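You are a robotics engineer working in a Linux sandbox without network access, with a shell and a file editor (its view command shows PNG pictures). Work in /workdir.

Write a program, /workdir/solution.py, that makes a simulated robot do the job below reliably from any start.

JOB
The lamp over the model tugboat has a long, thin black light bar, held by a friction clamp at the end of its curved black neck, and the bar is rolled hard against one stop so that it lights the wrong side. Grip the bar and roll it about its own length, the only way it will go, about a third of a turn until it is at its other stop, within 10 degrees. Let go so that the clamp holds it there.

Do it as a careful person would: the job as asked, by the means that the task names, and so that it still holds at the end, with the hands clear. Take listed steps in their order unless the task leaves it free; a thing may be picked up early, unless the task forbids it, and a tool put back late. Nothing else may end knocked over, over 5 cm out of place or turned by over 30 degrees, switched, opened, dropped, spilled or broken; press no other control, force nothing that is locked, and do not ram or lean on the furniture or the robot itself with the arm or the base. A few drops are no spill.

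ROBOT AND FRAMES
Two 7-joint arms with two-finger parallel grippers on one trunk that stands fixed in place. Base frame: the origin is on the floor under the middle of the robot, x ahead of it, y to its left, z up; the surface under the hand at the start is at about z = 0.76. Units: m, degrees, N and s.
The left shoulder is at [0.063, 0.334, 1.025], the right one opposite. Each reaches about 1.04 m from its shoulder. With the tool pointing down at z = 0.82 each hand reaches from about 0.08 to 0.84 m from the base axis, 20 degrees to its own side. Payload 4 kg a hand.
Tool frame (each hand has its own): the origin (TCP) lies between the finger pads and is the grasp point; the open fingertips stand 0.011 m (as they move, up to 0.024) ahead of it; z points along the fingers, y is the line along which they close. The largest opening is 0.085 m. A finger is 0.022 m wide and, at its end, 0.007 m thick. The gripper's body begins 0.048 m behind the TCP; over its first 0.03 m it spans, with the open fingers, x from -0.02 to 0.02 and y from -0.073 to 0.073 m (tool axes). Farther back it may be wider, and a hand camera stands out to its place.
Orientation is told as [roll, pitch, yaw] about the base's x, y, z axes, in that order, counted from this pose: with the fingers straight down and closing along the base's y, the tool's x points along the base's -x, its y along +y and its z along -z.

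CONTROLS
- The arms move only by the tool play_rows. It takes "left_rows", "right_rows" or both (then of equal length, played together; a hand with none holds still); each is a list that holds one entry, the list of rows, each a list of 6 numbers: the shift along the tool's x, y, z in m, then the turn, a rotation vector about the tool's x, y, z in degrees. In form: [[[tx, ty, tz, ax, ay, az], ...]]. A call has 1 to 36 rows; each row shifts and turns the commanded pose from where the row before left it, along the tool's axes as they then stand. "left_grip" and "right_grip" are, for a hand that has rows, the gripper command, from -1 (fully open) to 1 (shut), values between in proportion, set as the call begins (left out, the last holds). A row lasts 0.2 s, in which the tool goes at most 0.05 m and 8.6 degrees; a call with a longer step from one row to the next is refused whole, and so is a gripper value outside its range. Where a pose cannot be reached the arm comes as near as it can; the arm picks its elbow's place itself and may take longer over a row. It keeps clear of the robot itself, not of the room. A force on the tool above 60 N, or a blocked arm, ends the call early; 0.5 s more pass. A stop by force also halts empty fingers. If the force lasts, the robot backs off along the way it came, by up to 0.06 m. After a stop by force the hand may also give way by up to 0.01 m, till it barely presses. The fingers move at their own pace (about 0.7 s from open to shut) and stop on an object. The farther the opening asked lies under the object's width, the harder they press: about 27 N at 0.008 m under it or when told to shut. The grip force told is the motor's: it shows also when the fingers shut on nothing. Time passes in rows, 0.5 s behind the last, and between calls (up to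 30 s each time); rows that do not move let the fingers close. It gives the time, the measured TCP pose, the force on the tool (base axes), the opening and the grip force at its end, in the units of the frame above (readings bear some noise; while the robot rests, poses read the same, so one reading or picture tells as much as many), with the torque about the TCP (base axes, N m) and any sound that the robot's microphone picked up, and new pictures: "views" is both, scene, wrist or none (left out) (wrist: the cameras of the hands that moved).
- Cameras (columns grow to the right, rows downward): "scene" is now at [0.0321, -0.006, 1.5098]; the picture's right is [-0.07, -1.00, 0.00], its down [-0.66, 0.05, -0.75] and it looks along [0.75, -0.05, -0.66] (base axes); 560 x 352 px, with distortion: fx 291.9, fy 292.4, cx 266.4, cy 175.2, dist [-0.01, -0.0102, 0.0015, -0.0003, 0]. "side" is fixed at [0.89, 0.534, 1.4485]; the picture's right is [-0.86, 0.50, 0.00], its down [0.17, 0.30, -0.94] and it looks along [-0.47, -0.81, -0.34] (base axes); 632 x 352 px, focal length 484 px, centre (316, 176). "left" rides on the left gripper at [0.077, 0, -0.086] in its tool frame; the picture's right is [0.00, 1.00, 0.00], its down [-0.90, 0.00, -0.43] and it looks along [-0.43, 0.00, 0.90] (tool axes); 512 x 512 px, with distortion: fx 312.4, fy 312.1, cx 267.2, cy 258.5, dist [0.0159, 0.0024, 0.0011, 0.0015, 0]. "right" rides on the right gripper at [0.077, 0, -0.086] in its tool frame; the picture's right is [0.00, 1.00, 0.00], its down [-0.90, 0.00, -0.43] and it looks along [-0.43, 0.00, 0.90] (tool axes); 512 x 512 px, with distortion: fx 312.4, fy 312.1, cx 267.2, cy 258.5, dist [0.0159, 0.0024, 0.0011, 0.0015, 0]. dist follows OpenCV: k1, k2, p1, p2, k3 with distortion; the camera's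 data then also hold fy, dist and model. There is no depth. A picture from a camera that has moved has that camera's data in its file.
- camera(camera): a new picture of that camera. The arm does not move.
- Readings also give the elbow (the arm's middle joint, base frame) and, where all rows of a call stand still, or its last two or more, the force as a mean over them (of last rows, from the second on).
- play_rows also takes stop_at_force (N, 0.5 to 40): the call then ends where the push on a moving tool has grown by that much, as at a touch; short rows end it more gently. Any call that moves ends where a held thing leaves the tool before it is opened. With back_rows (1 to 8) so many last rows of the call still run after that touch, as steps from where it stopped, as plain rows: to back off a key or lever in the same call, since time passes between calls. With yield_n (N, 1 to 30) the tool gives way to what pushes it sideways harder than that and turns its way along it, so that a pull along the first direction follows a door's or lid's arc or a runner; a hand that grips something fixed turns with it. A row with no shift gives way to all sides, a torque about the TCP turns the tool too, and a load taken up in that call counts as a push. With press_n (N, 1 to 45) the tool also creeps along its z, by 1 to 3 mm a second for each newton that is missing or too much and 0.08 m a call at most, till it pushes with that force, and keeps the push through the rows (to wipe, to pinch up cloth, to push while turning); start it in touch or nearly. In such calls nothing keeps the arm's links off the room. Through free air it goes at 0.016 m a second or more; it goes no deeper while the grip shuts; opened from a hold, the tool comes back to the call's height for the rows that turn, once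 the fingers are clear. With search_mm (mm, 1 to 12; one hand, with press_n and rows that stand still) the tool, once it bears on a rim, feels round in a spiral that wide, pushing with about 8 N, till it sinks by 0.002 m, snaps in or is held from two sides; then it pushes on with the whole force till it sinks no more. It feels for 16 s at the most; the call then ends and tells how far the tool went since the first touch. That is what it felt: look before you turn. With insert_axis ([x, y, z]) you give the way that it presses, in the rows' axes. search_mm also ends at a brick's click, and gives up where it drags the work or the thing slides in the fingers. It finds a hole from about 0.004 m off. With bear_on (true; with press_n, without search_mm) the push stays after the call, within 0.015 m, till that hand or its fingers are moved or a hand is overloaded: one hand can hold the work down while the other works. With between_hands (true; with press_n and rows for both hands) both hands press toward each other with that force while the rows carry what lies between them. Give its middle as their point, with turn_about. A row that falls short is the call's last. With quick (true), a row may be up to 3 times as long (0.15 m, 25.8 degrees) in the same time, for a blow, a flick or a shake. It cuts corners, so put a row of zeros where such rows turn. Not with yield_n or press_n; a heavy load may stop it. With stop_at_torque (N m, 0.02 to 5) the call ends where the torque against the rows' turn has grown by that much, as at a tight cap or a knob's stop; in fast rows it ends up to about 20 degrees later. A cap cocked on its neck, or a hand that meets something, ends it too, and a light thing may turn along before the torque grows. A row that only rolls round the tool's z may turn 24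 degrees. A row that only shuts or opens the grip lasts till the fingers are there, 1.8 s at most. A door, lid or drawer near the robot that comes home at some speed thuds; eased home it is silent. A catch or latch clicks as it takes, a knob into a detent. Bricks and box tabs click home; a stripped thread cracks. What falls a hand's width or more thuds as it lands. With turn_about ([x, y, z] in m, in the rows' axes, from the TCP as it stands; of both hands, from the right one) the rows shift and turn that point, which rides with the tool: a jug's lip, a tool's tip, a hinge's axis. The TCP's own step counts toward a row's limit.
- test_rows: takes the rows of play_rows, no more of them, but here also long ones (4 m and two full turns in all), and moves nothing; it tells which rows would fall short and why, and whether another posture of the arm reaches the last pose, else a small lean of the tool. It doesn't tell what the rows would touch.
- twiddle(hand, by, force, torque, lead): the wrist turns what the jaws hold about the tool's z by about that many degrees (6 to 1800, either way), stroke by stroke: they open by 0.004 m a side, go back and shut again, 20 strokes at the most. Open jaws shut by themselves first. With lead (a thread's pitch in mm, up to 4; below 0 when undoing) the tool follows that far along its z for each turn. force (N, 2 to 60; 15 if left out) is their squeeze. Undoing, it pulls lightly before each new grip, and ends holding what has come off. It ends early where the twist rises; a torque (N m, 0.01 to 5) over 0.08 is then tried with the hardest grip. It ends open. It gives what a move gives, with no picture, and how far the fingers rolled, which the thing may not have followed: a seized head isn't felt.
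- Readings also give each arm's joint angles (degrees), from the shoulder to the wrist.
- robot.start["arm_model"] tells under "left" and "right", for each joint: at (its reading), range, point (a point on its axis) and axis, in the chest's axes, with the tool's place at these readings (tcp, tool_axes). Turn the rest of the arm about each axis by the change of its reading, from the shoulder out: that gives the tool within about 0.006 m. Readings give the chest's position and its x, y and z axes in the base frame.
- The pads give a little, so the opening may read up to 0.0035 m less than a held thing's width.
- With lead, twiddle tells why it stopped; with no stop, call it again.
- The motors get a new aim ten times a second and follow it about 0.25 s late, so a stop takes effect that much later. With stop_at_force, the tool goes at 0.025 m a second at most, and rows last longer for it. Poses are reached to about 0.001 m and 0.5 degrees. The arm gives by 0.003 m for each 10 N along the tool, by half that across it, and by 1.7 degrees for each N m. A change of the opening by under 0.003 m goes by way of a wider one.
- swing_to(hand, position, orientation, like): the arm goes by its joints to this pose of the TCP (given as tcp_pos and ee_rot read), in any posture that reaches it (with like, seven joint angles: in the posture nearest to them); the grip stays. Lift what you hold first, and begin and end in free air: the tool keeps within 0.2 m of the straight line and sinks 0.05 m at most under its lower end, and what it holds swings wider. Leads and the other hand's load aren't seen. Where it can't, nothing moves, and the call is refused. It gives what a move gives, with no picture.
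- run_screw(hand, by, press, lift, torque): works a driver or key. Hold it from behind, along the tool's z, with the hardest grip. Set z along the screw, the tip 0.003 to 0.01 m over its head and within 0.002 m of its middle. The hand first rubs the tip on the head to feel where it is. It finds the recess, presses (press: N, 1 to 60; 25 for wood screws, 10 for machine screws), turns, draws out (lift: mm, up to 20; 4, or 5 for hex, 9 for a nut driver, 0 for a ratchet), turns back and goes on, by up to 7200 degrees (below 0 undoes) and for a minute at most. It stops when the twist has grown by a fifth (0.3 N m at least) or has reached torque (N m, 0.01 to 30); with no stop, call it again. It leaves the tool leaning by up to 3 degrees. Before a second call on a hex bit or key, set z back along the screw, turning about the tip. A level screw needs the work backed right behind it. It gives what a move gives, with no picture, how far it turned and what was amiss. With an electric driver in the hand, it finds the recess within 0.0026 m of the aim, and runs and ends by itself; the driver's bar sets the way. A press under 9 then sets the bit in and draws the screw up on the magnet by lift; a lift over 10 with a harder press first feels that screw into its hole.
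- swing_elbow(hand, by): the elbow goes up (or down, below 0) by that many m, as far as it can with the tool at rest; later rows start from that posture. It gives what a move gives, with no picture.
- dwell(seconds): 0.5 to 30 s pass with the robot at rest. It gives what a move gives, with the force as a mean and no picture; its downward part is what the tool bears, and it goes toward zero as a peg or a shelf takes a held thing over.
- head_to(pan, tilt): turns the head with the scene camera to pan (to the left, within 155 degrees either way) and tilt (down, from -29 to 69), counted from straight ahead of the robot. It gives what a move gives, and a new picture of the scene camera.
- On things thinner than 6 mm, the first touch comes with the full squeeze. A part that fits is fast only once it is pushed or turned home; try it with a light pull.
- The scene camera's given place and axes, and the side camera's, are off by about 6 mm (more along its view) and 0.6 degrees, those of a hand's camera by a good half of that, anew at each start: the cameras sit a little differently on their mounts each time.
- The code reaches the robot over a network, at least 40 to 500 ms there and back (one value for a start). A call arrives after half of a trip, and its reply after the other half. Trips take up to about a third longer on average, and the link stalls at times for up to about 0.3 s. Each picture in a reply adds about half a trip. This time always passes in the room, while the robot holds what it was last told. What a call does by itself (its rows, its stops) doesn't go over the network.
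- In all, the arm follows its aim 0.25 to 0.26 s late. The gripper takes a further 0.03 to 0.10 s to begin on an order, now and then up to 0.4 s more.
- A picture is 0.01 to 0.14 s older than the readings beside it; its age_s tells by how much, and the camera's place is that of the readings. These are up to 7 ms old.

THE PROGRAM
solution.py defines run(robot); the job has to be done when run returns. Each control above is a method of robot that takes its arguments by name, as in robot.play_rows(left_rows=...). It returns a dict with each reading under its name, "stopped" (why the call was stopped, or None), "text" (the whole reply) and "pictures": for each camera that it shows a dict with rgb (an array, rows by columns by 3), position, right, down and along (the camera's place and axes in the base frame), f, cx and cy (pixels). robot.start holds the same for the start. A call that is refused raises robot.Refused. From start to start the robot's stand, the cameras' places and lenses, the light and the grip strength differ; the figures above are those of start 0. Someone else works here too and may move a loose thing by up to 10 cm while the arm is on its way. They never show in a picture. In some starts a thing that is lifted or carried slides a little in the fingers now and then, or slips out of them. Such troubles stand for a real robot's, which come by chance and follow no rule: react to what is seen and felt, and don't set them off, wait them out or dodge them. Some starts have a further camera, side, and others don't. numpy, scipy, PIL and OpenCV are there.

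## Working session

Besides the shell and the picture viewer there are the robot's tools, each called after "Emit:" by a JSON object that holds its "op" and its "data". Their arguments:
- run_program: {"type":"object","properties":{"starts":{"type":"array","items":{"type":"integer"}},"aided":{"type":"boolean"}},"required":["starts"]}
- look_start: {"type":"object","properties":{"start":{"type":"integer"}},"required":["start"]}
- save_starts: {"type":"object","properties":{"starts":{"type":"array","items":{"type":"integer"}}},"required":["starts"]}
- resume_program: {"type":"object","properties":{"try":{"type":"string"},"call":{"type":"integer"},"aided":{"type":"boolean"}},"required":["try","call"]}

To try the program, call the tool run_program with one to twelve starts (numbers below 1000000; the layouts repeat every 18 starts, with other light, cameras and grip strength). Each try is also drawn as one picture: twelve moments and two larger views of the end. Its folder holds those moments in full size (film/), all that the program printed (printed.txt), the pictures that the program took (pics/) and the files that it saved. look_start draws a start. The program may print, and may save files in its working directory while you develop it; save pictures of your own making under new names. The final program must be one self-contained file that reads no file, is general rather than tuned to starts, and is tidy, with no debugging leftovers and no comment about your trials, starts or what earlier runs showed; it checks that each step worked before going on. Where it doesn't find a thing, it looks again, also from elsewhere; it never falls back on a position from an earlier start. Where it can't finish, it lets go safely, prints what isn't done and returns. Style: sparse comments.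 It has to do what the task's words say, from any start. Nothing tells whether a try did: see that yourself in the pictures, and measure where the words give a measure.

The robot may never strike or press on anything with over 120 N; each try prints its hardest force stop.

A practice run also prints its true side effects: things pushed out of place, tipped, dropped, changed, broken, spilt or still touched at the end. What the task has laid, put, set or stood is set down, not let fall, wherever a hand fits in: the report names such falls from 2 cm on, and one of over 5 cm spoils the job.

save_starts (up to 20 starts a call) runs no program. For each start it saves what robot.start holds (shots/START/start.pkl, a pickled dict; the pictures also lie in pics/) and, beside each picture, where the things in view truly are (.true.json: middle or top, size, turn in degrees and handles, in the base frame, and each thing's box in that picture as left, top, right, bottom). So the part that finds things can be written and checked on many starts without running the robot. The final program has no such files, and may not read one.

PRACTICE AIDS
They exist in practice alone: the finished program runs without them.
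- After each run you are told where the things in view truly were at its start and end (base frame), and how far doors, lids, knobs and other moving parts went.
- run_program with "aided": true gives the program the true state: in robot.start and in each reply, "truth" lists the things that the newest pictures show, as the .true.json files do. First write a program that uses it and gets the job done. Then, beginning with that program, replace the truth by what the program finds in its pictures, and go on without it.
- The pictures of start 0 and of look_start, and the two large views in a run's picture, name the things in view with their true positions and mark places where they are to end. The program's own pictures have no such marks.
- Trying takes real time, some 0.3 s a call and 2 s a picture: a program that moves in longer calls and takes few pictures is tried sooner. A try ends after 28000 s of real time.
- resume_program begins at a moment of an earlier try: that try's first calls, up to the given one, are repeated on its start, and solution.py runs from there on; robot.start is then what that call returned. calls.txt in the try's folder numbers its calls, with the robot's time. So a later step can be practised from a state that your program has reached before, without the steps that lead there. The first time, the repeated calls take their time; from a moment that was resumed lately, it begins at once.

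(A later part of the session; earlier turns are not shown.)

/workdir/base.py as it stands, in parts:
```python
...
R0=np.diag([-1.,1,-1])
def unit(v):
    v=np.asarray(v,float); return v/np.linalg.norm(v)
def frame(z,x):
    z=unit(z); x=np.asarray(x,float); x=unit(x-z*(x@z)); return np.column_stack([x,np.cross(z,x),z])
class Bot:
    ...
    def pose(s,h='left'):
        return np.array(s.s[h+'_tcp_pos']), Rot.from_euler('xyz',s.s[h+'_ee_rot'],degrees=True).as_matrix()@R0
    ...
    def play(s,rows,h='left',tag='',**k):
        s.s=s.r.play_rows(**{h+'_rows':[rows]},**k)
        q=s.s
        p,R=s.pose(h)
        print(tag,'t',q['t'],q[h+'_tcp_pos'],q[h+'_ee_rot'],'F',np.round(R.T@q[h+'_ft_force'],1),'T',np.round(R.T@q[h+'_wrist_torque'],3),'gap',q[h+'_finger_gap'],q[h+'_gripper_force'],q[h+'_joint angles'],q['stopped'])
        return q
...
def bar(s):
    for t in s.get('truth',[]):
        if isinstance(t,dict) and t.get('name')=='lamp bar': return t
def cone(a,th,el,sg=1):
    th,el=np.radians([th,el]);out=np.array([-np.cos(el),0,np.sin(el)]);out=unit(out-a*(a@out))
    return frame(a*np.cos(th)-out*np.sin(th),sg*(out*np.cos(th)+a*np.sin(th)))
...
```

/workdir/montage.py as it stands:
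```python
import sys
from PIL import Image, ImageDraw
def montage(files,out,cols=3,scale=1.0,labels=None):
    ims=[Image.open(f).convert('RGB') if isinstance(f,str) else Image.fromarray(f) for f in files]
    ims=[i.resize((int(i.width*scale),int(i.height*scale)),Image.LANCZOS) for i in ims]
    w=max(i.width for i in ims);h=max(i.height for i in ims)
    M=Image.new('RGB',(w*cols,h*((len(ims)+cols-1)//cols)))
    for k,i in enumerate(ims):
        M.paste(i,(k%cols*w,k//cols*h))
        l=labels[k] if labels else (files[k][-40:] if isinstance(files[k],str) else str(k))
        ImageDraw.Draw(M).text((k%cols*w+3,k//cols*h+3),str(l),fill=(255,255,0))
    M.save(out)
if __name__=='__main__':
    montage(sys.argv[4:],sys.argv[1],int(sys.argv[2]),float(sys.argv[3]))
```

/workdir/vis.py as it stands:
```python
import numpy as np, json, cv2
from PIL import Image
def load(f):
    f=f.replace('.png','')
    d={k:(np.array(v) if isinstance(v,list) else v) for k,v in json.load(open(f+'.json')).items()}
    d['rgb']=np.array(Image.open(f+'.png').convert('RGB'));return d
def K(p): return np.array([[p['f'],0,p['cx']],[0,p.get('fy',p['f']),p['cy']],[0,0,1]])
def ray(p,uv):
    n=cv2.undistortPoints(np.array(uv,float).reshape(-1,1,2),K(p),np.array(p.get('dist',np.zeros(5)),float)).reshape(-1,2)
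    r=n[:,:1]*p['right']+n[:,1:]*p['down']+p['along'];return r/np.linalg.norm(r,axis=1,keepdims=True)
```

View /workdir/m1.png

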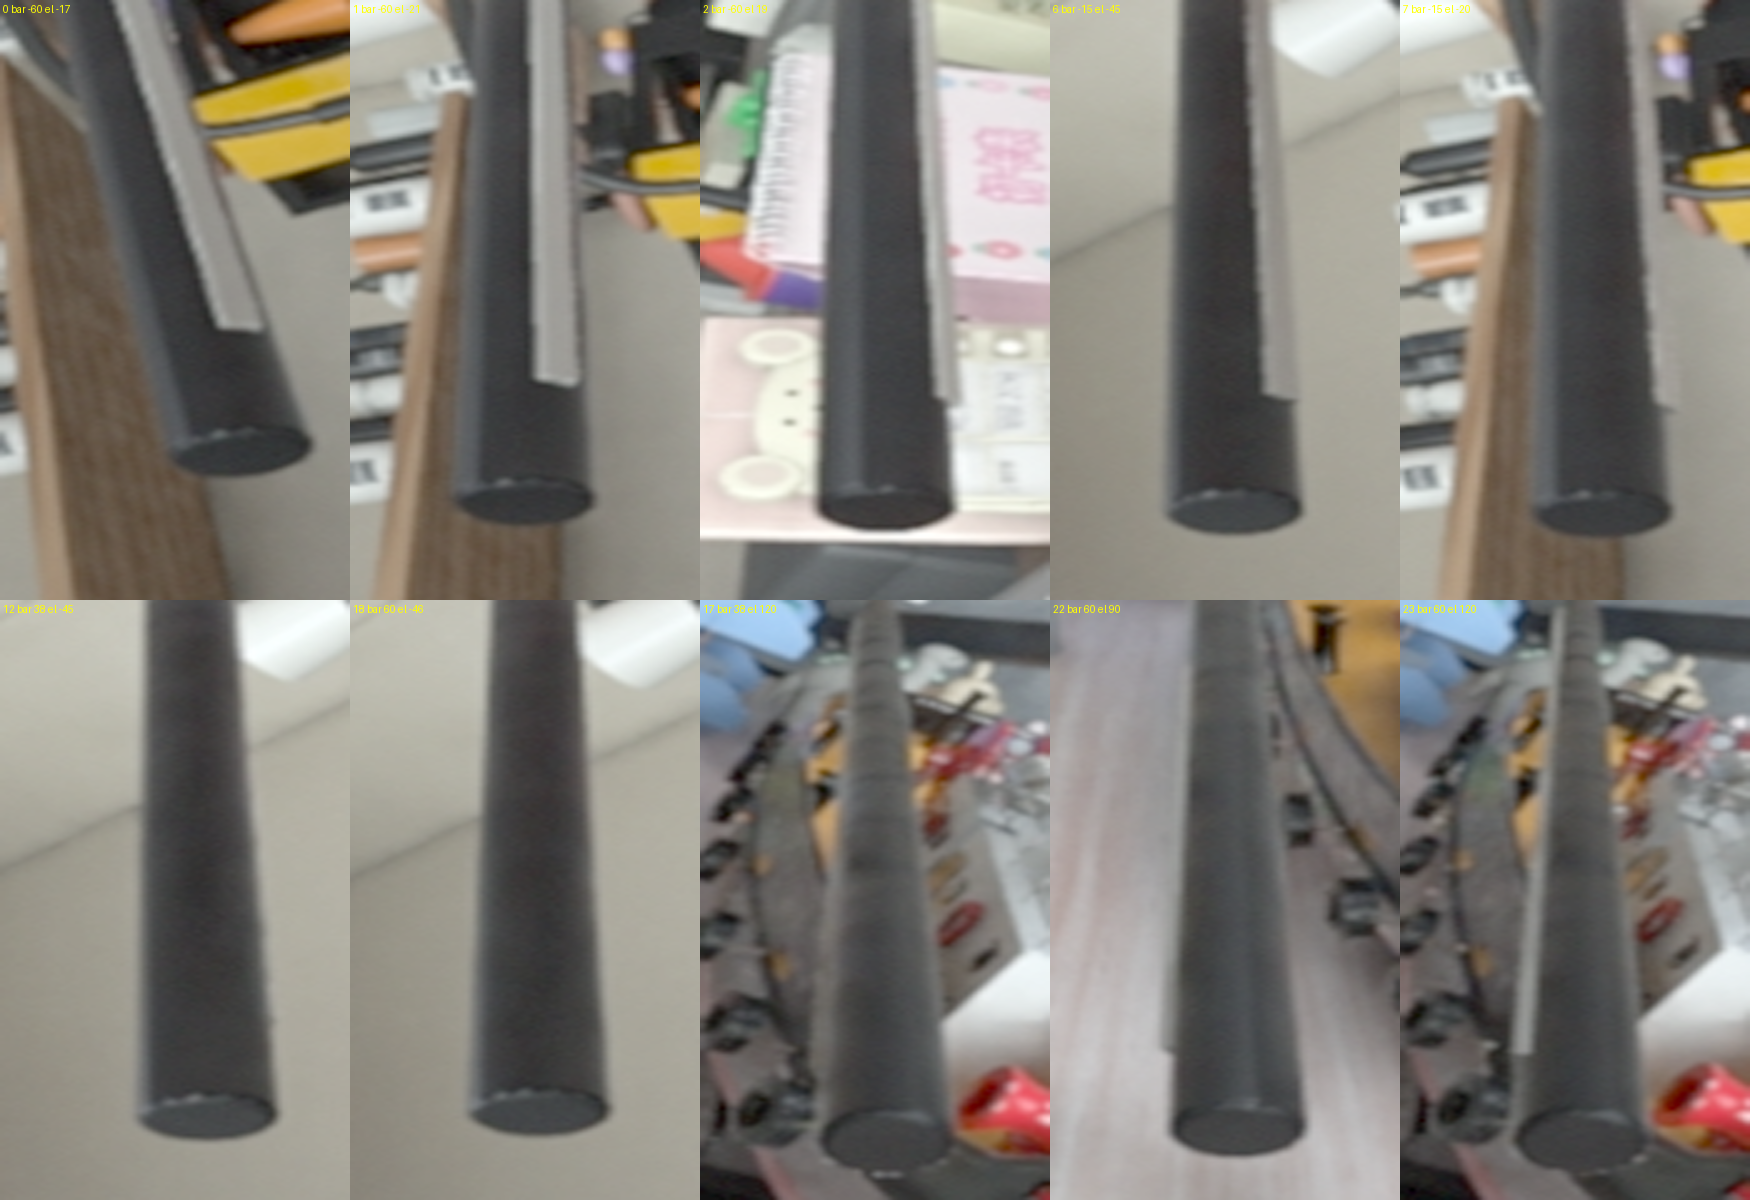

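```bash
cd /workdir; python3 - <<'E'
from base import *
import cv2,scipy
print(cv2.__version__,scipy.__version__,np.__version__)
for i in range(18):
    s=pickle.load(open(f'shots/{i}/start.pkl','rb'));p=s['pictures']['left']
    R=Rot.from_euler('xyz',s['left_ee_rot'],degrees=True).as_matrix()@R0
    print(i,np.round(R.T@(p['position']-s['left_tcp_pos']),4),np.round(R.T@p['along'],3),np.round(R.T@p['right'],3),p['rgb'].shape,p['f'],p['cx'],p['cy'],p.get('model'),p.get('dist'),s['left_joint angles'][6])
E
python3 montage.py m1.png 6 0.5 shots/{0..17}/pics/000_left.png
```

```text
4.12.0 1.16.1 2.3.5
0 [ 0.0771 -0.0011 -0.086 ] [-0.43   0.     0.903] [-0.     1.    -0.001] (512, 512, 3) 312.4 267.2 258.5 radial [0.0159 0.0024 0.0011 0.0015 0.    ] 142.8
1 [ 0.0758 -0.0006 -0.0863] [-0.431 -0.001  0.902] [-0.     1.     0.001] (512, 512, 3) 312.4 267.2 258.5 radial [0.0159 0.0024 0.0011 0.0015 0.    ] 152.3
2 [ 0.0758 -0.0007 -0.0867] [-0.431  0.001  0.902] [ 0.001  1.    -0.   ] (512, 512, 3) 312.4 267.2 258.5 radial [0.0159 0.0024 0.0011 0.0015 0.    ] 144.3
3 [ 0.0776 -0.0009 -0.0865] [-0.43  -0.002  0.903] [-0.001  1.     0.002] (512, 512, 3) 312.4 267.2 258.5 radial [0.0159 0.0024 0.0011 0.0015 0.    ] 143.8
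4 [ 0.0765  0.0008 -0.0861] [-0.43   0.     0.903] [ 0.001  1.    -0.   ] (512, 512, 3) 312.4 267.2 258.5 radial [0.0159 0.0024 0.0011 0.0015 0.    ] 151.1
5 [ 0.0758  0.0006 -0.0864] [-0.431  0.     0.902] [0.001 1.    0.   ] (512, 512, 3) 312.4 267.2 258.5 radial [0.0159 0.0024 0.0011 0.0015 0.    ] 149.4
6 [ 0.077   0.0011 -0.086 ] [-0.43  -0.001  0.903] [0.    1.    0.001] (512, 512, 3) 312.4 267.2 258.5 radial [0.0159 0.0024 0.0011 0.0015 0.    ] 146.0
7 [ 0.0768  0.0009 -0.0864] [-0.43   0.001  0.903] [-0.     1.    -0.001] (512, 512, 3) 312.4 267.2 258.5 radial [0.0159 0.0024 0.0011 0.0015 0.    ] 146.2
8 [ 0.0766 -0.0011 -0.0865] [-0.43  -0.001  0.903] [-0.001  1.     0.   ] (512, 512, 3) 312.4 267.2 258.5 radial [0.0159 0.0024 0.0011 0.0015 0.    ] 148.3
9 [ 0.0762 -0.0007 -0.0866] [-0.429  0.001  0.903] [-0.     1.    -0.001] (512, 512, 3) 312.4 267.2 258.5 radial [0.0159 0.0024 0.0011 0.0015 0.    ] 137.2
10 [ 0.0776 -0.0004 -0.0866] [-0.43   0.     0.903] [ 0.  1. -0.] (512, 512, 3) 312.4 267.2 258.5 radial [0.0159 0.0024 0.0011 0.0015 0.    ] 145.7
11 [ 0.0762  0.0009 -0.0862] [-0.431  0.001  0.902] [ 0.001  1.    -0.001] (512, 512, 3) 312.4 267.2 258.5 radial [0.0159 0.0024 0.0011 0.0015 0.    ] 145.5
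12 [ 0.0777 -0.0003 -0.0862] [-0.43  -0.     0.903] [-0.001  1.     0.   ] (512, 512, 3) 312.4 267.2 258.5 radial [0.0159 0.0024 0.0011 0.0015 0.    ] 145.5
13 [ 0.0761 -0.0003 -0.0864] [-0.43   0.001  0.903] [ 0.001  1.    -0.001] (512, 512, 3) 312.4 267.2 258.5 radial [0.0159 0.0024 0.0011 0.0015 0.    ] 141.6
14 [ 0.078   0.0008 -0.0862] [-0.431 -0.001  0.902] [-0.003  1.    -0.   ] (512, 512, 3) 312.4 267.2 258.5 radial [0.0159 0.0024 0.0011 0.0015 0.    ] 146.7
15 [ 0.077  -0.0013 -0.0862] [-0.43  -0.     0.903] [-0.001  1.    -0.   ] (512, 512, 3) 312.4 267.2 258.5 radial [0.0159 0.0024 0.0011 0.0015 0.    ] 144.4
16 [ 0.0773  0.0009 -0.0864] [-0.431 -0.001  0.902] [0.    1.    0.002] (512, 512, 3) 312.4 267.2 258.5 radial [0.0159 0.0024 0.0011 0.0015 0.    ] 145.9
17 [ 0.0764  0.0006 -0.0861] [-0.432  0.     0.902] [-0.  1. -0.] (512, 512, 3) 312.4 267.2 258.5 radial [0.0159 0.0024 0.0011 0.0015 0.    ] 150.4
```

View /workdir/m1.png

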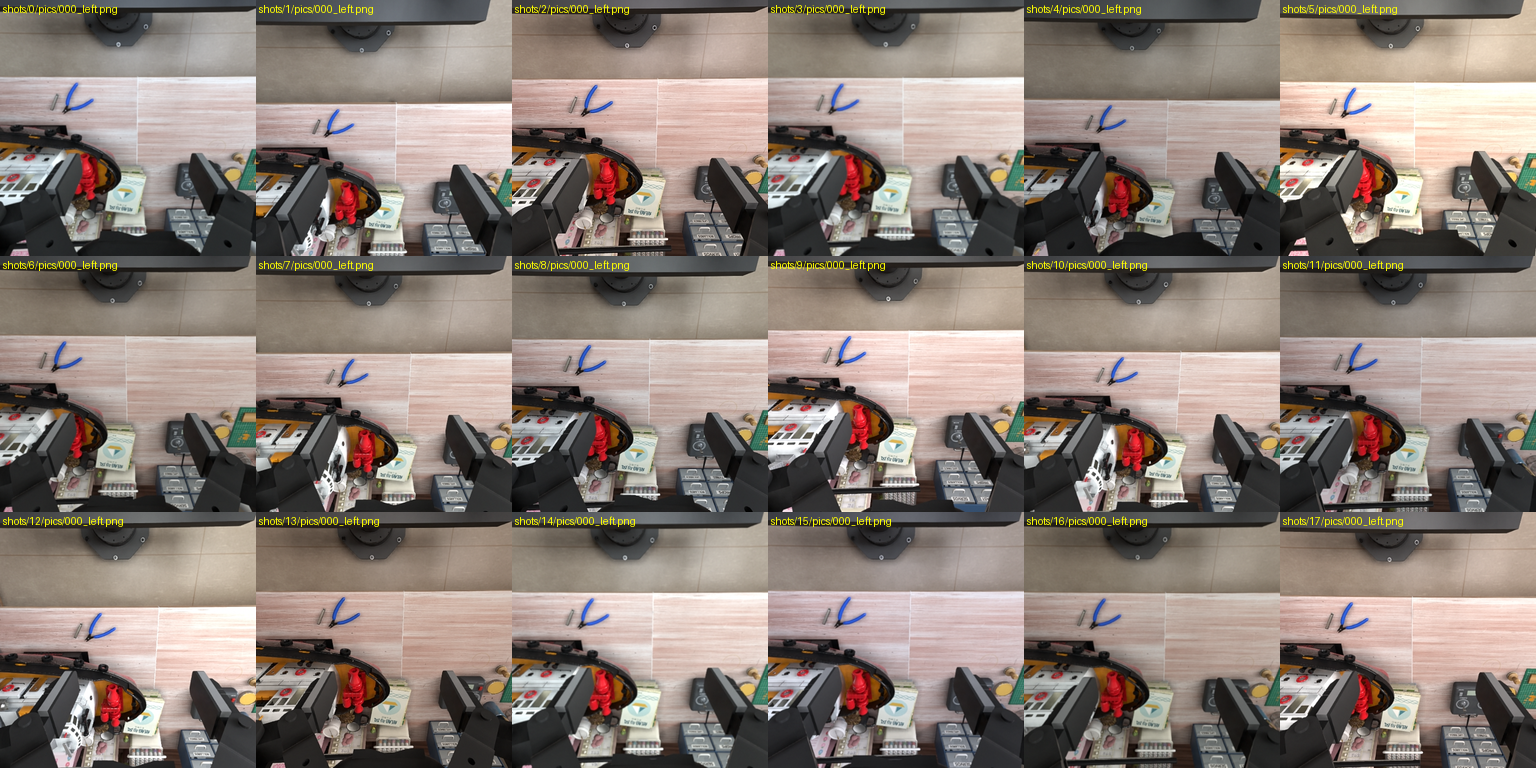

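```bash
cd /workdir; cat >> base.py <<'E'
CAM=np.array([0.077,0,-0.086])
def rows2(b,p,R,step=0.04,turn=8):
    p0,Ra=b.pose()
    ax=np.cross(Ra[:,2],R[:,2]); sw=ax/max(np.linalg.norm(ax),1e-9)*np.arctan2(np.linalg.norm(ax),Ra[:,2]@R[:,2])
    rest=(Rot.from_rotvec(sw).as_matrix()@Ra).T@R
    tw=np.degrees(np.arctan2(rest[1,0],rest[0,0])); j=b.s['left_joint angles'][6]
    if abs(tw)>60: tw=(j+tw+180)%360-180-j
    n=int(max(1,np.ceil(np.linalg.norm(p-p0)/step),np.ceil(np.hypot(np.degrees(np.linalg.norm(sw)),tw)/turn)))
    Rs=[Rot.from_rotvec(sw*i/n).as_matrix()@Ra@Rot.from_euler('z',tw*i/n,degrees=True).as_matrix() for i in range(n+1)]
    return [[*map(float,A.T@(p-p0)/n),*map(float,Rot.from_matrix(A.T@B).as_rotvec(degrees=True))] for A,B in zip(Rs,Rs[1:])]
def go2(b,p,R,step=0.04,views='none',**k):
    r=rows2(b,np.asarray(p,float),R,step)+(Z*2 if views!='none' else [])
    while len(r)>36: b.play(r[:30],**k); r=r[30:]
    return b.play(r,views=views,**k)
def lookat(cam,tgt):
    al=unit(np.subtract(tgt,cam)); dn=unit(np.array([0,0,-1])+al*al[2])
    R=frame(0.903*al-0.43*dn,-0.43*al-0.903*dn); return np.array(cam)-R@CAM,R
def radial(a,el):
    f=unit(np.array([-1,0,0])+a*a[0]); return f*np.cos(np.radians(el))+np.cross(f,a)*np.sin(np.radians(el))
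def view(E,a,el,lean=25,wel=25,rad=0.065,back=0.05):
    u=radial(a,el); R=frame(cone(a,lean,wel)[:,2],u)
    p=E+u*rad-R@CAM; p-=a*((p-E)@a+back); return p,R
E
cat base.py > solution.py; cat >> solution.py <<'E'
def run(robot):
    b=Bot(robot)
    t=bar(robot.start)
    c=np.array(t['centre']); a=unit([0,-1,0.022])
    E=c-a*0.48
    P=E+a*0.025
    log=[]
    def keep(q,tag):
        log.append(dict(tag=tag,pic=q['pictures']['left'],pose=b.pose(),now=(bar(q) or {}).get('now'),c=c))
    for cam in ([0.40,0.30,1.33],[0.52,0.33,1.38],[0.66,0.33,1.38]):
        p,R=lookat(cam,[0.8,0.1,0.95])
        if not log:
            b.s=robot.swing_to(hand='left',position=p.tolist(),orientation=Rot.from_matrix(R@R0).as_euler('xyz',degrees=True).tolist(),like=[0,10,0,70,-50,50,0])
        keep(go2(b,p,R,views='wrist',tag='survey'),'survey')
    go2(b,E-a*0.08+[0,0,0.08],view(E,a,70)[1])
    for el in (70,115,160,200,255,312):
        q=go2(b,*view(E,a,el),views='wrist',tag='view%d'%el); keep(q,el); print(q['left_elbow'])
    for d,els in ((25,(290,)),(55,(235,)),(50,(192,)),(12,(192,))):
        R=cone(a,28,60,-1)
        go2(b,E-a*0.05,R)
        go2(b,P,R,step=0.01,stop_at_force=8)
        b.play(Z*7,left_grip=1)
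        q=b.play([[0,0,0,*map(float,R.T@a*d/11)]]*11+Z*3); print('>>>',d,bar(q)['now'],q['left_elbow'])
        b.play(Z*5,left_grip=-1)
        go2(b,E-a*0.05,b.pose()[1],step=0.02)
        for el in els: keep(go2(b,*view(E,a,el),views='wrist',tag='view%d'%el),el)
    pickle.dump(log,open('log.pkl','wb'))
E
```

```text
(no output)
```

Emit:
{"op": "run_program", "data": {"starts": [4], "aided": true}}

```text
start 4: the program ran to its end; ended at 101 s after 39 calls; force stops 0; side effects: none; picture: runs/006_start4/film.png
truly, at the start (base frame, m): lamp bar middle [0.8, -0.241, 1.046], turned to -60.0 degrees (shut -60.0, open 60.0); radar scanner middle [0.65, -0.022, 1.074], turned to 0.0 degrees (shut 0.0, open 360.0); tyre fender middle [0.523, -0.134, 0.887], turned to -0.0 degrees (shut 0.0, open 70.0); deckhouse middle [0.65, -0.149, 1.022], turned -90.0 degrees; tyre fender middle [0.536, -0.039, 0.892], turned to -0.0 degrees (shut 0.0, open 70.0); tyre fender middle [0.515, -0.237, 0.89], turned to -0.0 degrees (shut 0.0, open 70.0); tyre fender middle [0.55, 0.035, 0.899], turned to -0.0 degrees (shut 0.0, open 70.0); tyre fender middle [0.512, -0.326, 0.898], turned to -0.0 degrees (shut 0.0, open 70.0); anchor windlass drum middle [0.65, 0.068, 0.951], turned to 0.0 degrees (shut 0.0, open 360.0)
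truly, at the end (base frame, m): lamp bar middle [0.8, -0.241, 1.046], turned to 60.0 degrees (shut -60.0, open 60.0); craft booklet middle [0.857, 0.16, 0.828], turned -101.0 degrees; school book middle [0.856, 0.165, 0.823], turned -99.0 degrees; school book middle [0.858, 0.162, 0.816], turned -96.0 degrees; marker case handle middle [1.006, 0.178, 0.892], turned to 0.0 degrees (shut -58.0, open 45.0); school book middle [0.868, 0.164, 0.805], turned -93.0 degrees; radar switch middle [0.772, 0.41, 0.806], turned to -12.0 degrees (shut -12.0, open 12.0); rudder stick middle [0.828, 0.425, 0.797], turned to 0.0 degrees (shut -28.0, open 28.0); school book middle [0.862, 0.164, 0.793], turned -92.0 degrees; art marker middle [1.012, 0.234, 0.832], turned -90.0 degrees; art marker middle [1.011, 0.216, 0.832], turned -77.0 degrees; school book middle [0.863, 0.16, 0.779], turned -90.0 degrees; art marker middle [1.011, 0.197, 0.832], turned -64.0 degrees; art marker middle [1.03, 0.235, 0.832], turned 1.0 degrees; school book middle [0.863, 0.16, 0.765], turned -89.0 degrees; art marker middle [1.011, 0.178, 0.832], turned -51.0 degrees
truly, parts that move: lamp bar turns from -60 (shut) to 60 (open) degrees: -60 at the start, -60 to 60 on the way, 60 at the end; radar scanner turns from 0 (shut) to 360 (open) degrees: 0 at the start, 0 to 0 on the way, 0 at the end; tyre fender turns from 0 (shut) to 70 (open) degrees: -0 at the start, -0 to -0 on the way, -0 at the end; tyre fender turns from 0 (shut) to 70 (open) degrees: -0 at the start, -0 to -0 on the way, -0 at the end; tyre fender turns from 0 (shut) to 70 (open) degrees: -0 at the start, -0 to -0 on the way, -0 at the end; tyre fender turns from 0 (shut) to 70 (open) degrees: -0 at the start, -0 to -0 on the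 way, -0 at the end; tyre fender turns from 0 (shut) to 70 (open) degrees: -0 at the start, -0 to -0 on the way, -0 at the end; anchor windlass drum turns from 0 (shut) to 360 (open) degrees: 0 at the start, 0 to 0 on the way, 0 at the end
3] T [ 0.01  -0.025 -0.014] gap 0.0852 0.2 [143.9, -79.8, 114.5, 37.7, -18.2, 68.6, -52.7] None
 t 67.6 [0.8001, 0.2912, 1.0331] [52.4, -50.7, -134.4] F [-0.8  0.1 -0.4] T [-0.035 -0.014 -0.052] gap 0.0852 0.1 [149.4, -74.9, 120.4, 25.6, -10.6, 84.9, -60.7] None
 t 71.4 [0.7991, 0.2119, 1.0367] [52.4, -50.7, -134.4] F [ 0.3 -0.5 -0.1] T [ 0.023 -0.015  0.012] gap 0.0852 0.0 [150.7, -70.9, 120.9, 39.0, -12.8, 72.0, -61.5] None
 t 74.2 [0.7994, 0.2114, 1.037] [52.5, -50.8, -134.3] F [-0.3  2.9  0.5] T [-0.154  0.004 -0.022] gap 0.0132 44.0 [150.7, -70.9, 120.9, 39.3, -12.9, 71.7, -61.5] None
 t 77.6 [0.7984, 0.2112, 1.0363] [85.9, -10.1, -152.0] F [-2.2 -4.3  2.3] T [ 0.358  0.029 -0.343] gap 0.0132 44.0 [136.0, -83.6, 97.9, 68.1, -8.5, 39.3, -7.4] None
>>> 50 60.0 [0.3691, 0.6101, 1.078]
 t 80.4 [0.7985, 0.2115, 1.0368] [85.9, -10.2, -151.9] F [ 0.  -0.2  0.2] T [-0.004 -0.025 -0.048] gap 0.0851 0.1 [136.0, -83.6, 97.8, 68.3, -8.5, 39.1, -7.4] None
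 t 81.8 [0.8003, 0.2892, 1.0353] [86.2, -9.7, -151.9] F [-0.2  0.6  0.4] T [-0.046  0.002 -0.001] gap 0.0851 0.1 [132.4, -84.5, 97.9, 60.5, -7.3, 50.3, -7.5] None
view192 t 83.2 [0.829, 0.2869, 1.0162] [80.8, -8.8, -155.6] F [-0.4 -0.7 -1.1] T [ 0.01  -0.011 -0.017] gap 0.0851 0.2 [141.6, -84.1, 101.5, 41.0, -3.9, 65.2, -9.9] None
 t 85.4 [0.7984, 0.2911, 1.0335] [52.2, -50.8, -134.3] F [ 0.4 -0.2  0.1] T [ 0.044 -0.011 -0.   ] gap 0.0851 0.2 [148.5, -75.8, 113.7, 26.6, -4.1, 84.1, -62.4] None
 t 89.1 [0.8005, 0.2156, 1.0374] [52.3, -50.8, -134.4] F [-1.6  0.5  0.2] T [-0.001 -0.022 -0.001] gap 0.0851 0.1 [150.3, -72.9, 114.8, 37.5, -6.1, 72.8, -64.0] None
 t 91.9 [0.7994, 0.2158, 1.0368] [52.2, -50.8, -134.5] F [-0.9 -3.  -1.7] T [ 0.308 -0.071  0.066] gap 0.0136 43.8 [150.2, -72.9, 114.8, 37.6, -6.1, 72.9, -64.0] None
 t 95.3 [0.7989, 0.2158, 1.0369] [63.7, -42.1, -142.5] F [-2.7 -2.2 -2.6] T [ 0.163 -0.056 -0.142] gap 0.013 43.9 [144.6, -73.1, 110.2, 49.6, -5.9, 61.0, -51.9] None
>>> 12 60.0 [0.3936, 0.5499, 1.1531]
 t 97.9 [0.7992, 0.2159, 1.037] [63.9, -41.9, -142.5] F [ 1.  -0.  -0.3] T [-0.002  0.042 -0.   ] gap 0.0851 0.2 [144.5, -73.1, 110.1, 49.9, -5.9, 60.7, -51.7] None
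 t 99.3 [0.8009, 0.2869, 1.0354] [63.9, -41.9, -142.6] F [-1.   0.   0.8] T [-0.008 -0.001 -0.015] gap 0.0851 0.1 [142.5, -75.4, 109.7, 40.4, -4.5, 71.4, -50.5] None
view192 t 101.3 [0.8275, 0.2887, 1.0163] [80.9, -9.1, -155.6] F [-0.1 -0.6  0.6] T [-0.011  0.008 -0.005] gap 0.0851 0.1 [141.2, -85.0, 98.2, 41.3, -0.3, 65.1, -11.5] None
```

```bash
cd /workdir; head -3 runs/006_start4/calls.txt; head -16 runs/006_start4/printed.txt | sed 's/F .* gap//'; grep '>>>' runs/006_start4/printed.txt; python3 montage.py m1.png 5 0.75 $(ls runs/006_start4/pics/*left.png | sed 1d)
```

```text
1 6.9 s swing_to
2 8.1 s play_rows
3 9.7 s play_rows
survey t 8.1 [0.4565, 0.2713, 1.2326] [-0.4, 75.2, 153.4]  0.0854 0.0 [50.4, -37.4, 37.8, 131.5, -11.0, 6.3, 34.1] None
survey t 9.7 [0.5547, 0.3014, 1.276] [0.6, 65.4, 140.9]  0.0854 0.0 [83.1, -36.3, 67.6, 98.2, -2.4, 38.5, 39.5] None
survey t 11.6 [0.6751, 0.303, 1.2692] [0.0, 57.8, 121.4]  0.0854 0.0 [126.4, -47.1, 93.0, 54.6, 8.0, 72.5, 49.6] None
 t 14.3 [0.8004, 0.3181, 1.1139] [-62.0, 69.0, 49.2]  0.0854 0.2 [137.8, -80.2, 85.4, 41.5, 11.3, 69.7, 93.8] None
view70 t 16.6 [0.829, 0.2892, 1.0068] [-64.5, 69.1, 46.8]  0.0854 0.1 [141.7, -89.9, 85.7, 40.4, 14.2, 66.0, 101.8] None
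[0.3974, 0.5805, 1.0342]
view115 t 18.9 [0.8307, 0.2884, 1.0086] [68.1, 64.9, -176.8]  0.0854 0.2 [141.5, -87.0, 94.0, 40.8, 4.9, 64.9, 62.6] None
[0.3953, 0.582, 1.055]
view160 t 21.2 [0.8272, 0.2892, 1.0095] [79.7, 24.0, -161.4]  0.0854 0.0 [141.3, -84.8, 100.4, 41.2, -2.3, 65.4, 23.3] None
[0.3919, 0.5827, 1.0705]
view200 t 23.4 [0.8275, 0.2894, 1.0193] [80.7, -17.7, -154.6]  0.0854 0.1 [142.2, -82.0, 108.1, 40.0, -11.7, 67.0, -15.9] None
[0.397, 0.5744, 1.0867]
view255 t 26.1 [0.8375, 0.2888, 1.0301] [56.8, -73.4, -125.0]  0.0854 0.2 [144.7, -79.6, 116.1, 36.1, -20.0, 69.5, -72.6] None
[0.4056, 0.5559, 1.1097]
view312 t 28.6 [0.8376, 0.2875, 1.03] [-75.2, -50.0, 11.5]  0.0854 0.0 [146.0, -77.5, 124.3, 35.8, -28.3, 70.9, -123.4] None
[0.4095, 0.5474, 1.1203]
>>> 25 -35.4 [0.3801, 0.5717, 1.1567]
>>> 55 16.0 [0.3681, 0.6153, 1.0629]
>>> 50 60.0 [0.3691, 0.6101, 1.078]
>>> 12 60.0 [0.3936, 0.5499, 1.1531]
```

View /workdir/m1.png

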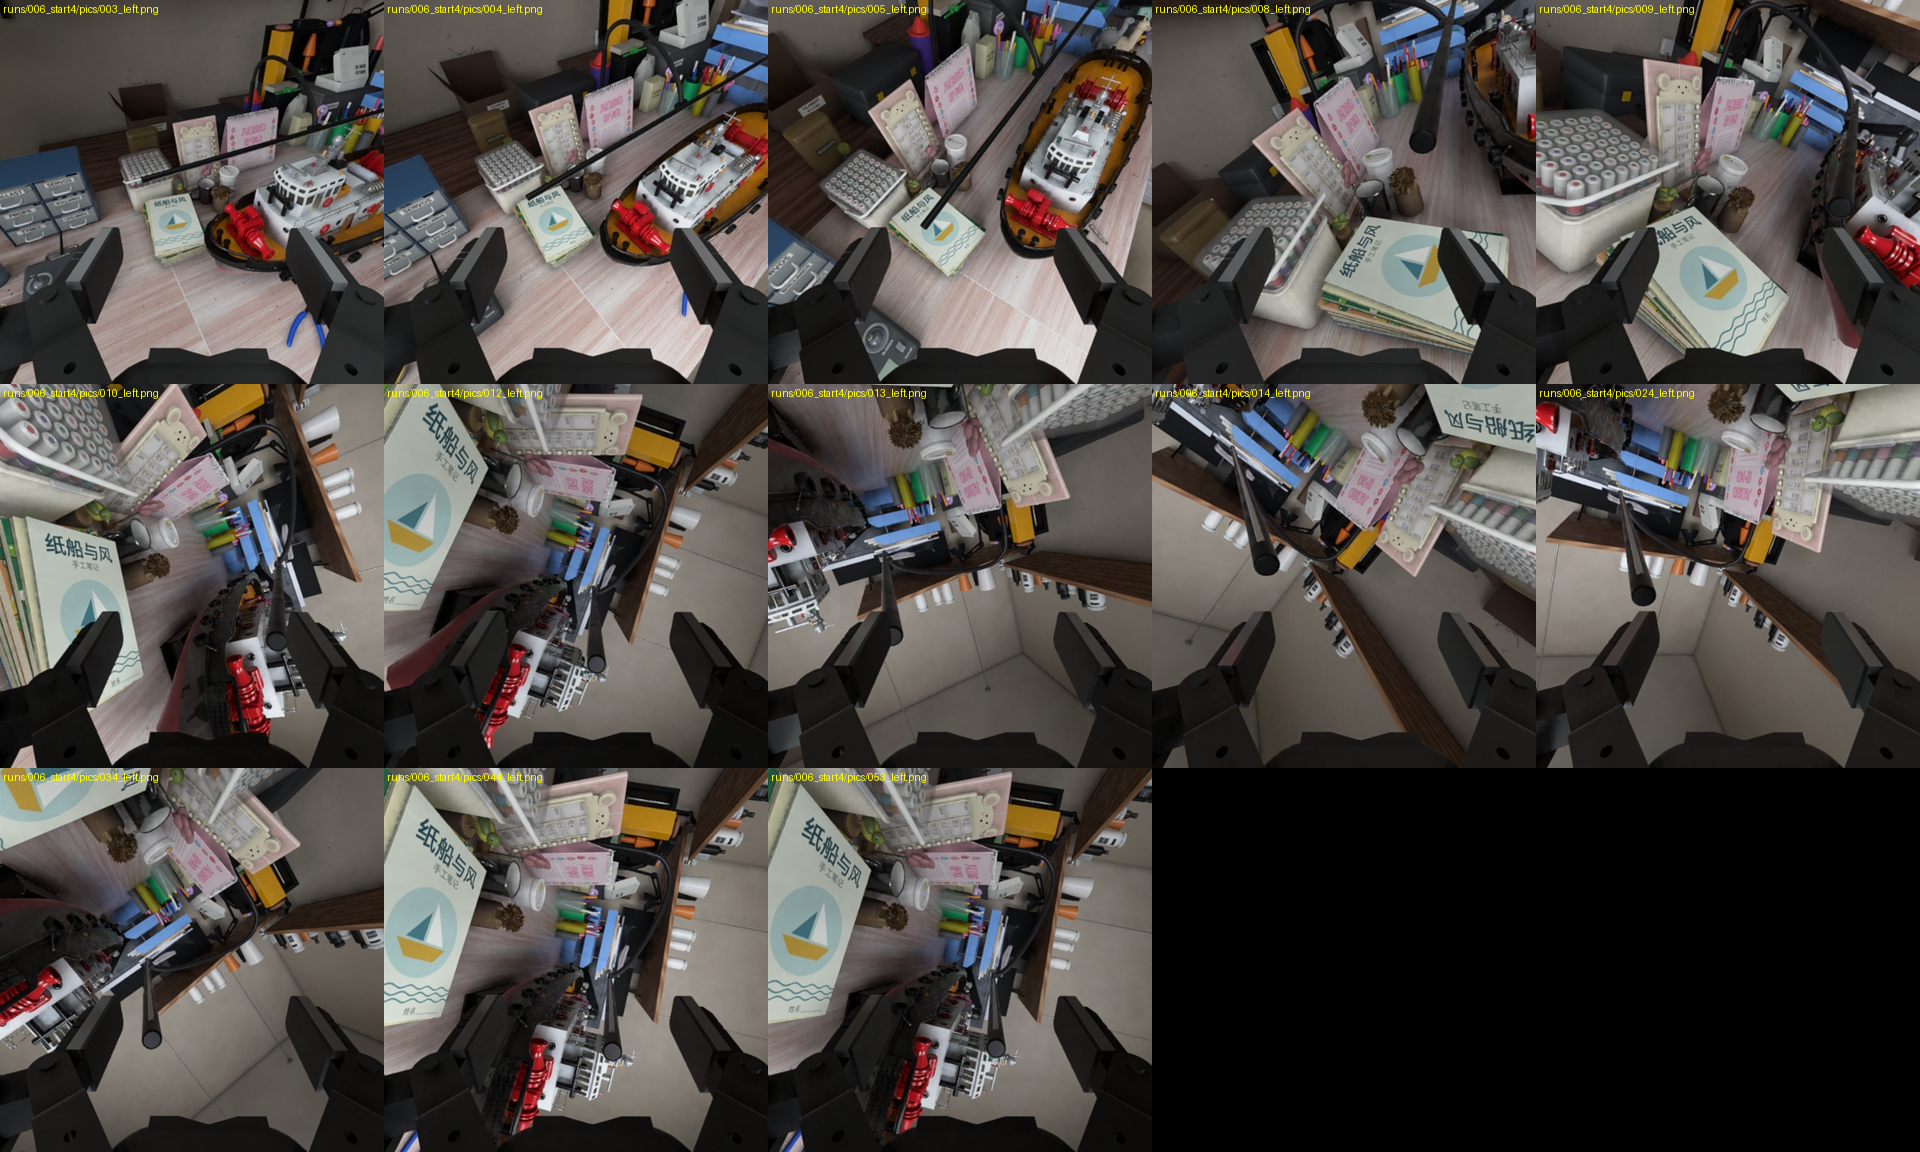

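```bash
cd /workdir; cat >> vis.py <<'E'
def unit(v): return v/np.linalg.norm(v)
def project(p,X):
    d=X-p['position']; z=d@p['along']; x=d@p['right']/z; y=d@p['down']/z
    k1,k2,p1,p2,k3=p.get('dist',np.zeros(5)); r=x*x+y*y; g=1+r*(k1+r*(k2+r*k3))
    return p['cx']+p['f']*(x*g+2*p1*x*y+p2*(r+2*x*x)),p['cy']+p.get('fy',p['f'])*(y*g+p1*(r+2*y*y)+2*p2*x*y)
def rect(p,E,a,s,w):
    n=unit(np.cross(p['position']-E,a))
    u,v=project(p,E+s[:,None,None]*a+w[None,:,None]*n)
    return cv2.remap(p['rgb'],u.astype('f'),v.astype('f'),cv2.INTER_CUBIC)
E
cat > showrect.py <<'E'
from vis import *
import pickle,sys
from montage import montage
ims=[];lab=[]
for d in sys.argv[1:]:
  L=pickle.load(open(d+'/log.pkl','rb'))
  for l in L:
    a=unit(np.array([0,-1,0.022]));E=l['c']-0.48*a
    im=rect(l['pic'],E,a,np.arange(-0.04,0.3,0.00125),np.arange(-0.016,0.016,0.00025))
    ims.append((255*(im/255)**0.6).astype('uint8'));lab.append('%s %s'%(l['tag'],l['now']))
montage(ims,'m1.png',len(L),1,lab)
E
python3 showrect.py runs/006_start4
```

```text
(no output)
```

View /workdir/m1.png

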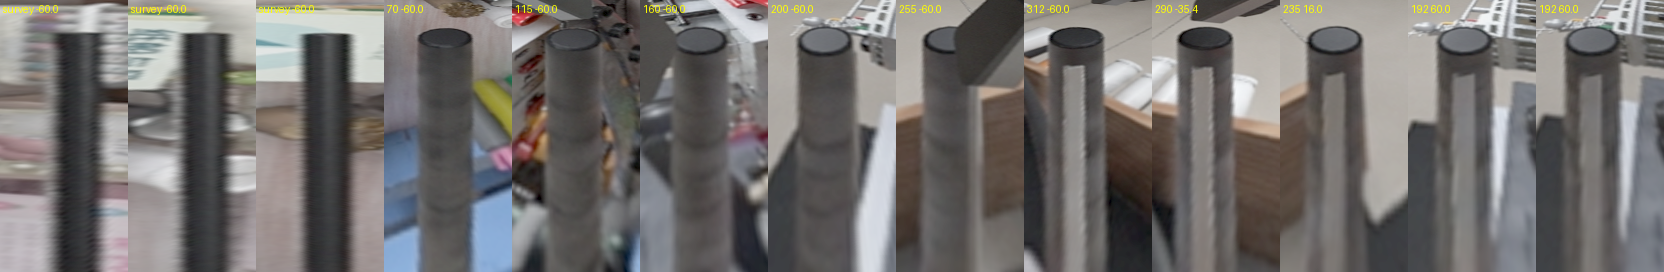

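```bash
cd /workdir; cat base.py > solution.py; cat >> solution.py <<'E'
ST={30:30,80:60,165:5,195:15,235:55,305:10}
def st(E,a,el):
    return view(E,a,el,lean=22 if 150<el<260 else 28,wel=ST[el],rad=0.088 if 150<el<260 else (0.08 if el>260 else 0.11),back=0.035 if 150<el<260 else 0.05)
def run(robot):
    b=Bot(robot)
    t=bar(robot.start)
    c=np.array(t['centre']); a=unit([0,-1,0.022])
    E=c-a*0.473
    P=E+a*0.025
    log=[]
    def keep(q,tag):
        log.append(dict(tag=tag,pic=q['pictures']['left'],pose=b.pose(),now=(bar(q) or {}).get('now'),c=c))
    for cam in ([0.58,0.33,1.40],[0.48,0.28,1.34],[0.69,0.33,1.38]):
        p,R=lookat(cam,[0.8,0.05,0.95])
        if not log:
            b.s=robot.swing_to(hand='left',position=p.tolist(),orientation=Rot.from_matrix(R@R0).as_euler('xyz',degrees=True).tolist(),like=[-40,30,-45,80,-20,50,70])
        keep(go2(b,p,R,views='wrist',tag='survey'),'survey')
    go2(b,E-a*0.08+[0,0,0.08],st(E,a,80)[1])
    for el in (80,30,165,195,235,305):
        q=go2(b,*st(E,a,el),views='wrist',tag='view%d'%el); keep(q,el); print(q['left_elbow'])
    for d,els in ((25,(305,)),(55,(235,195)),(50,(195,235))):
        R=cone(a,28,60,-1)
        go2(b,E-a*0.05,R)
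        go2(b,P,R,step=0.01,stop_at_force=8)
        b.play(Z*7,left_grip=1)
        q=b.play([[0,0,0,*map(float,R.T@a*d/11)]]*11+Z*3); print('>>>',d,bar(q)['now'],q['left_elbow'])
        b.play(Z*5,left_grip=-1)
        go2(b,E-a*0.05,b.pose()[1],step=0.02)
        for el in els: keep(go2(b,*st(E,a,el),views='wrist',tag='view%d'%el),el)
    pickle.dump(log,open('log.pkl','wb'))
    print('\n'*3000)
E
```

```text
(no output)
```

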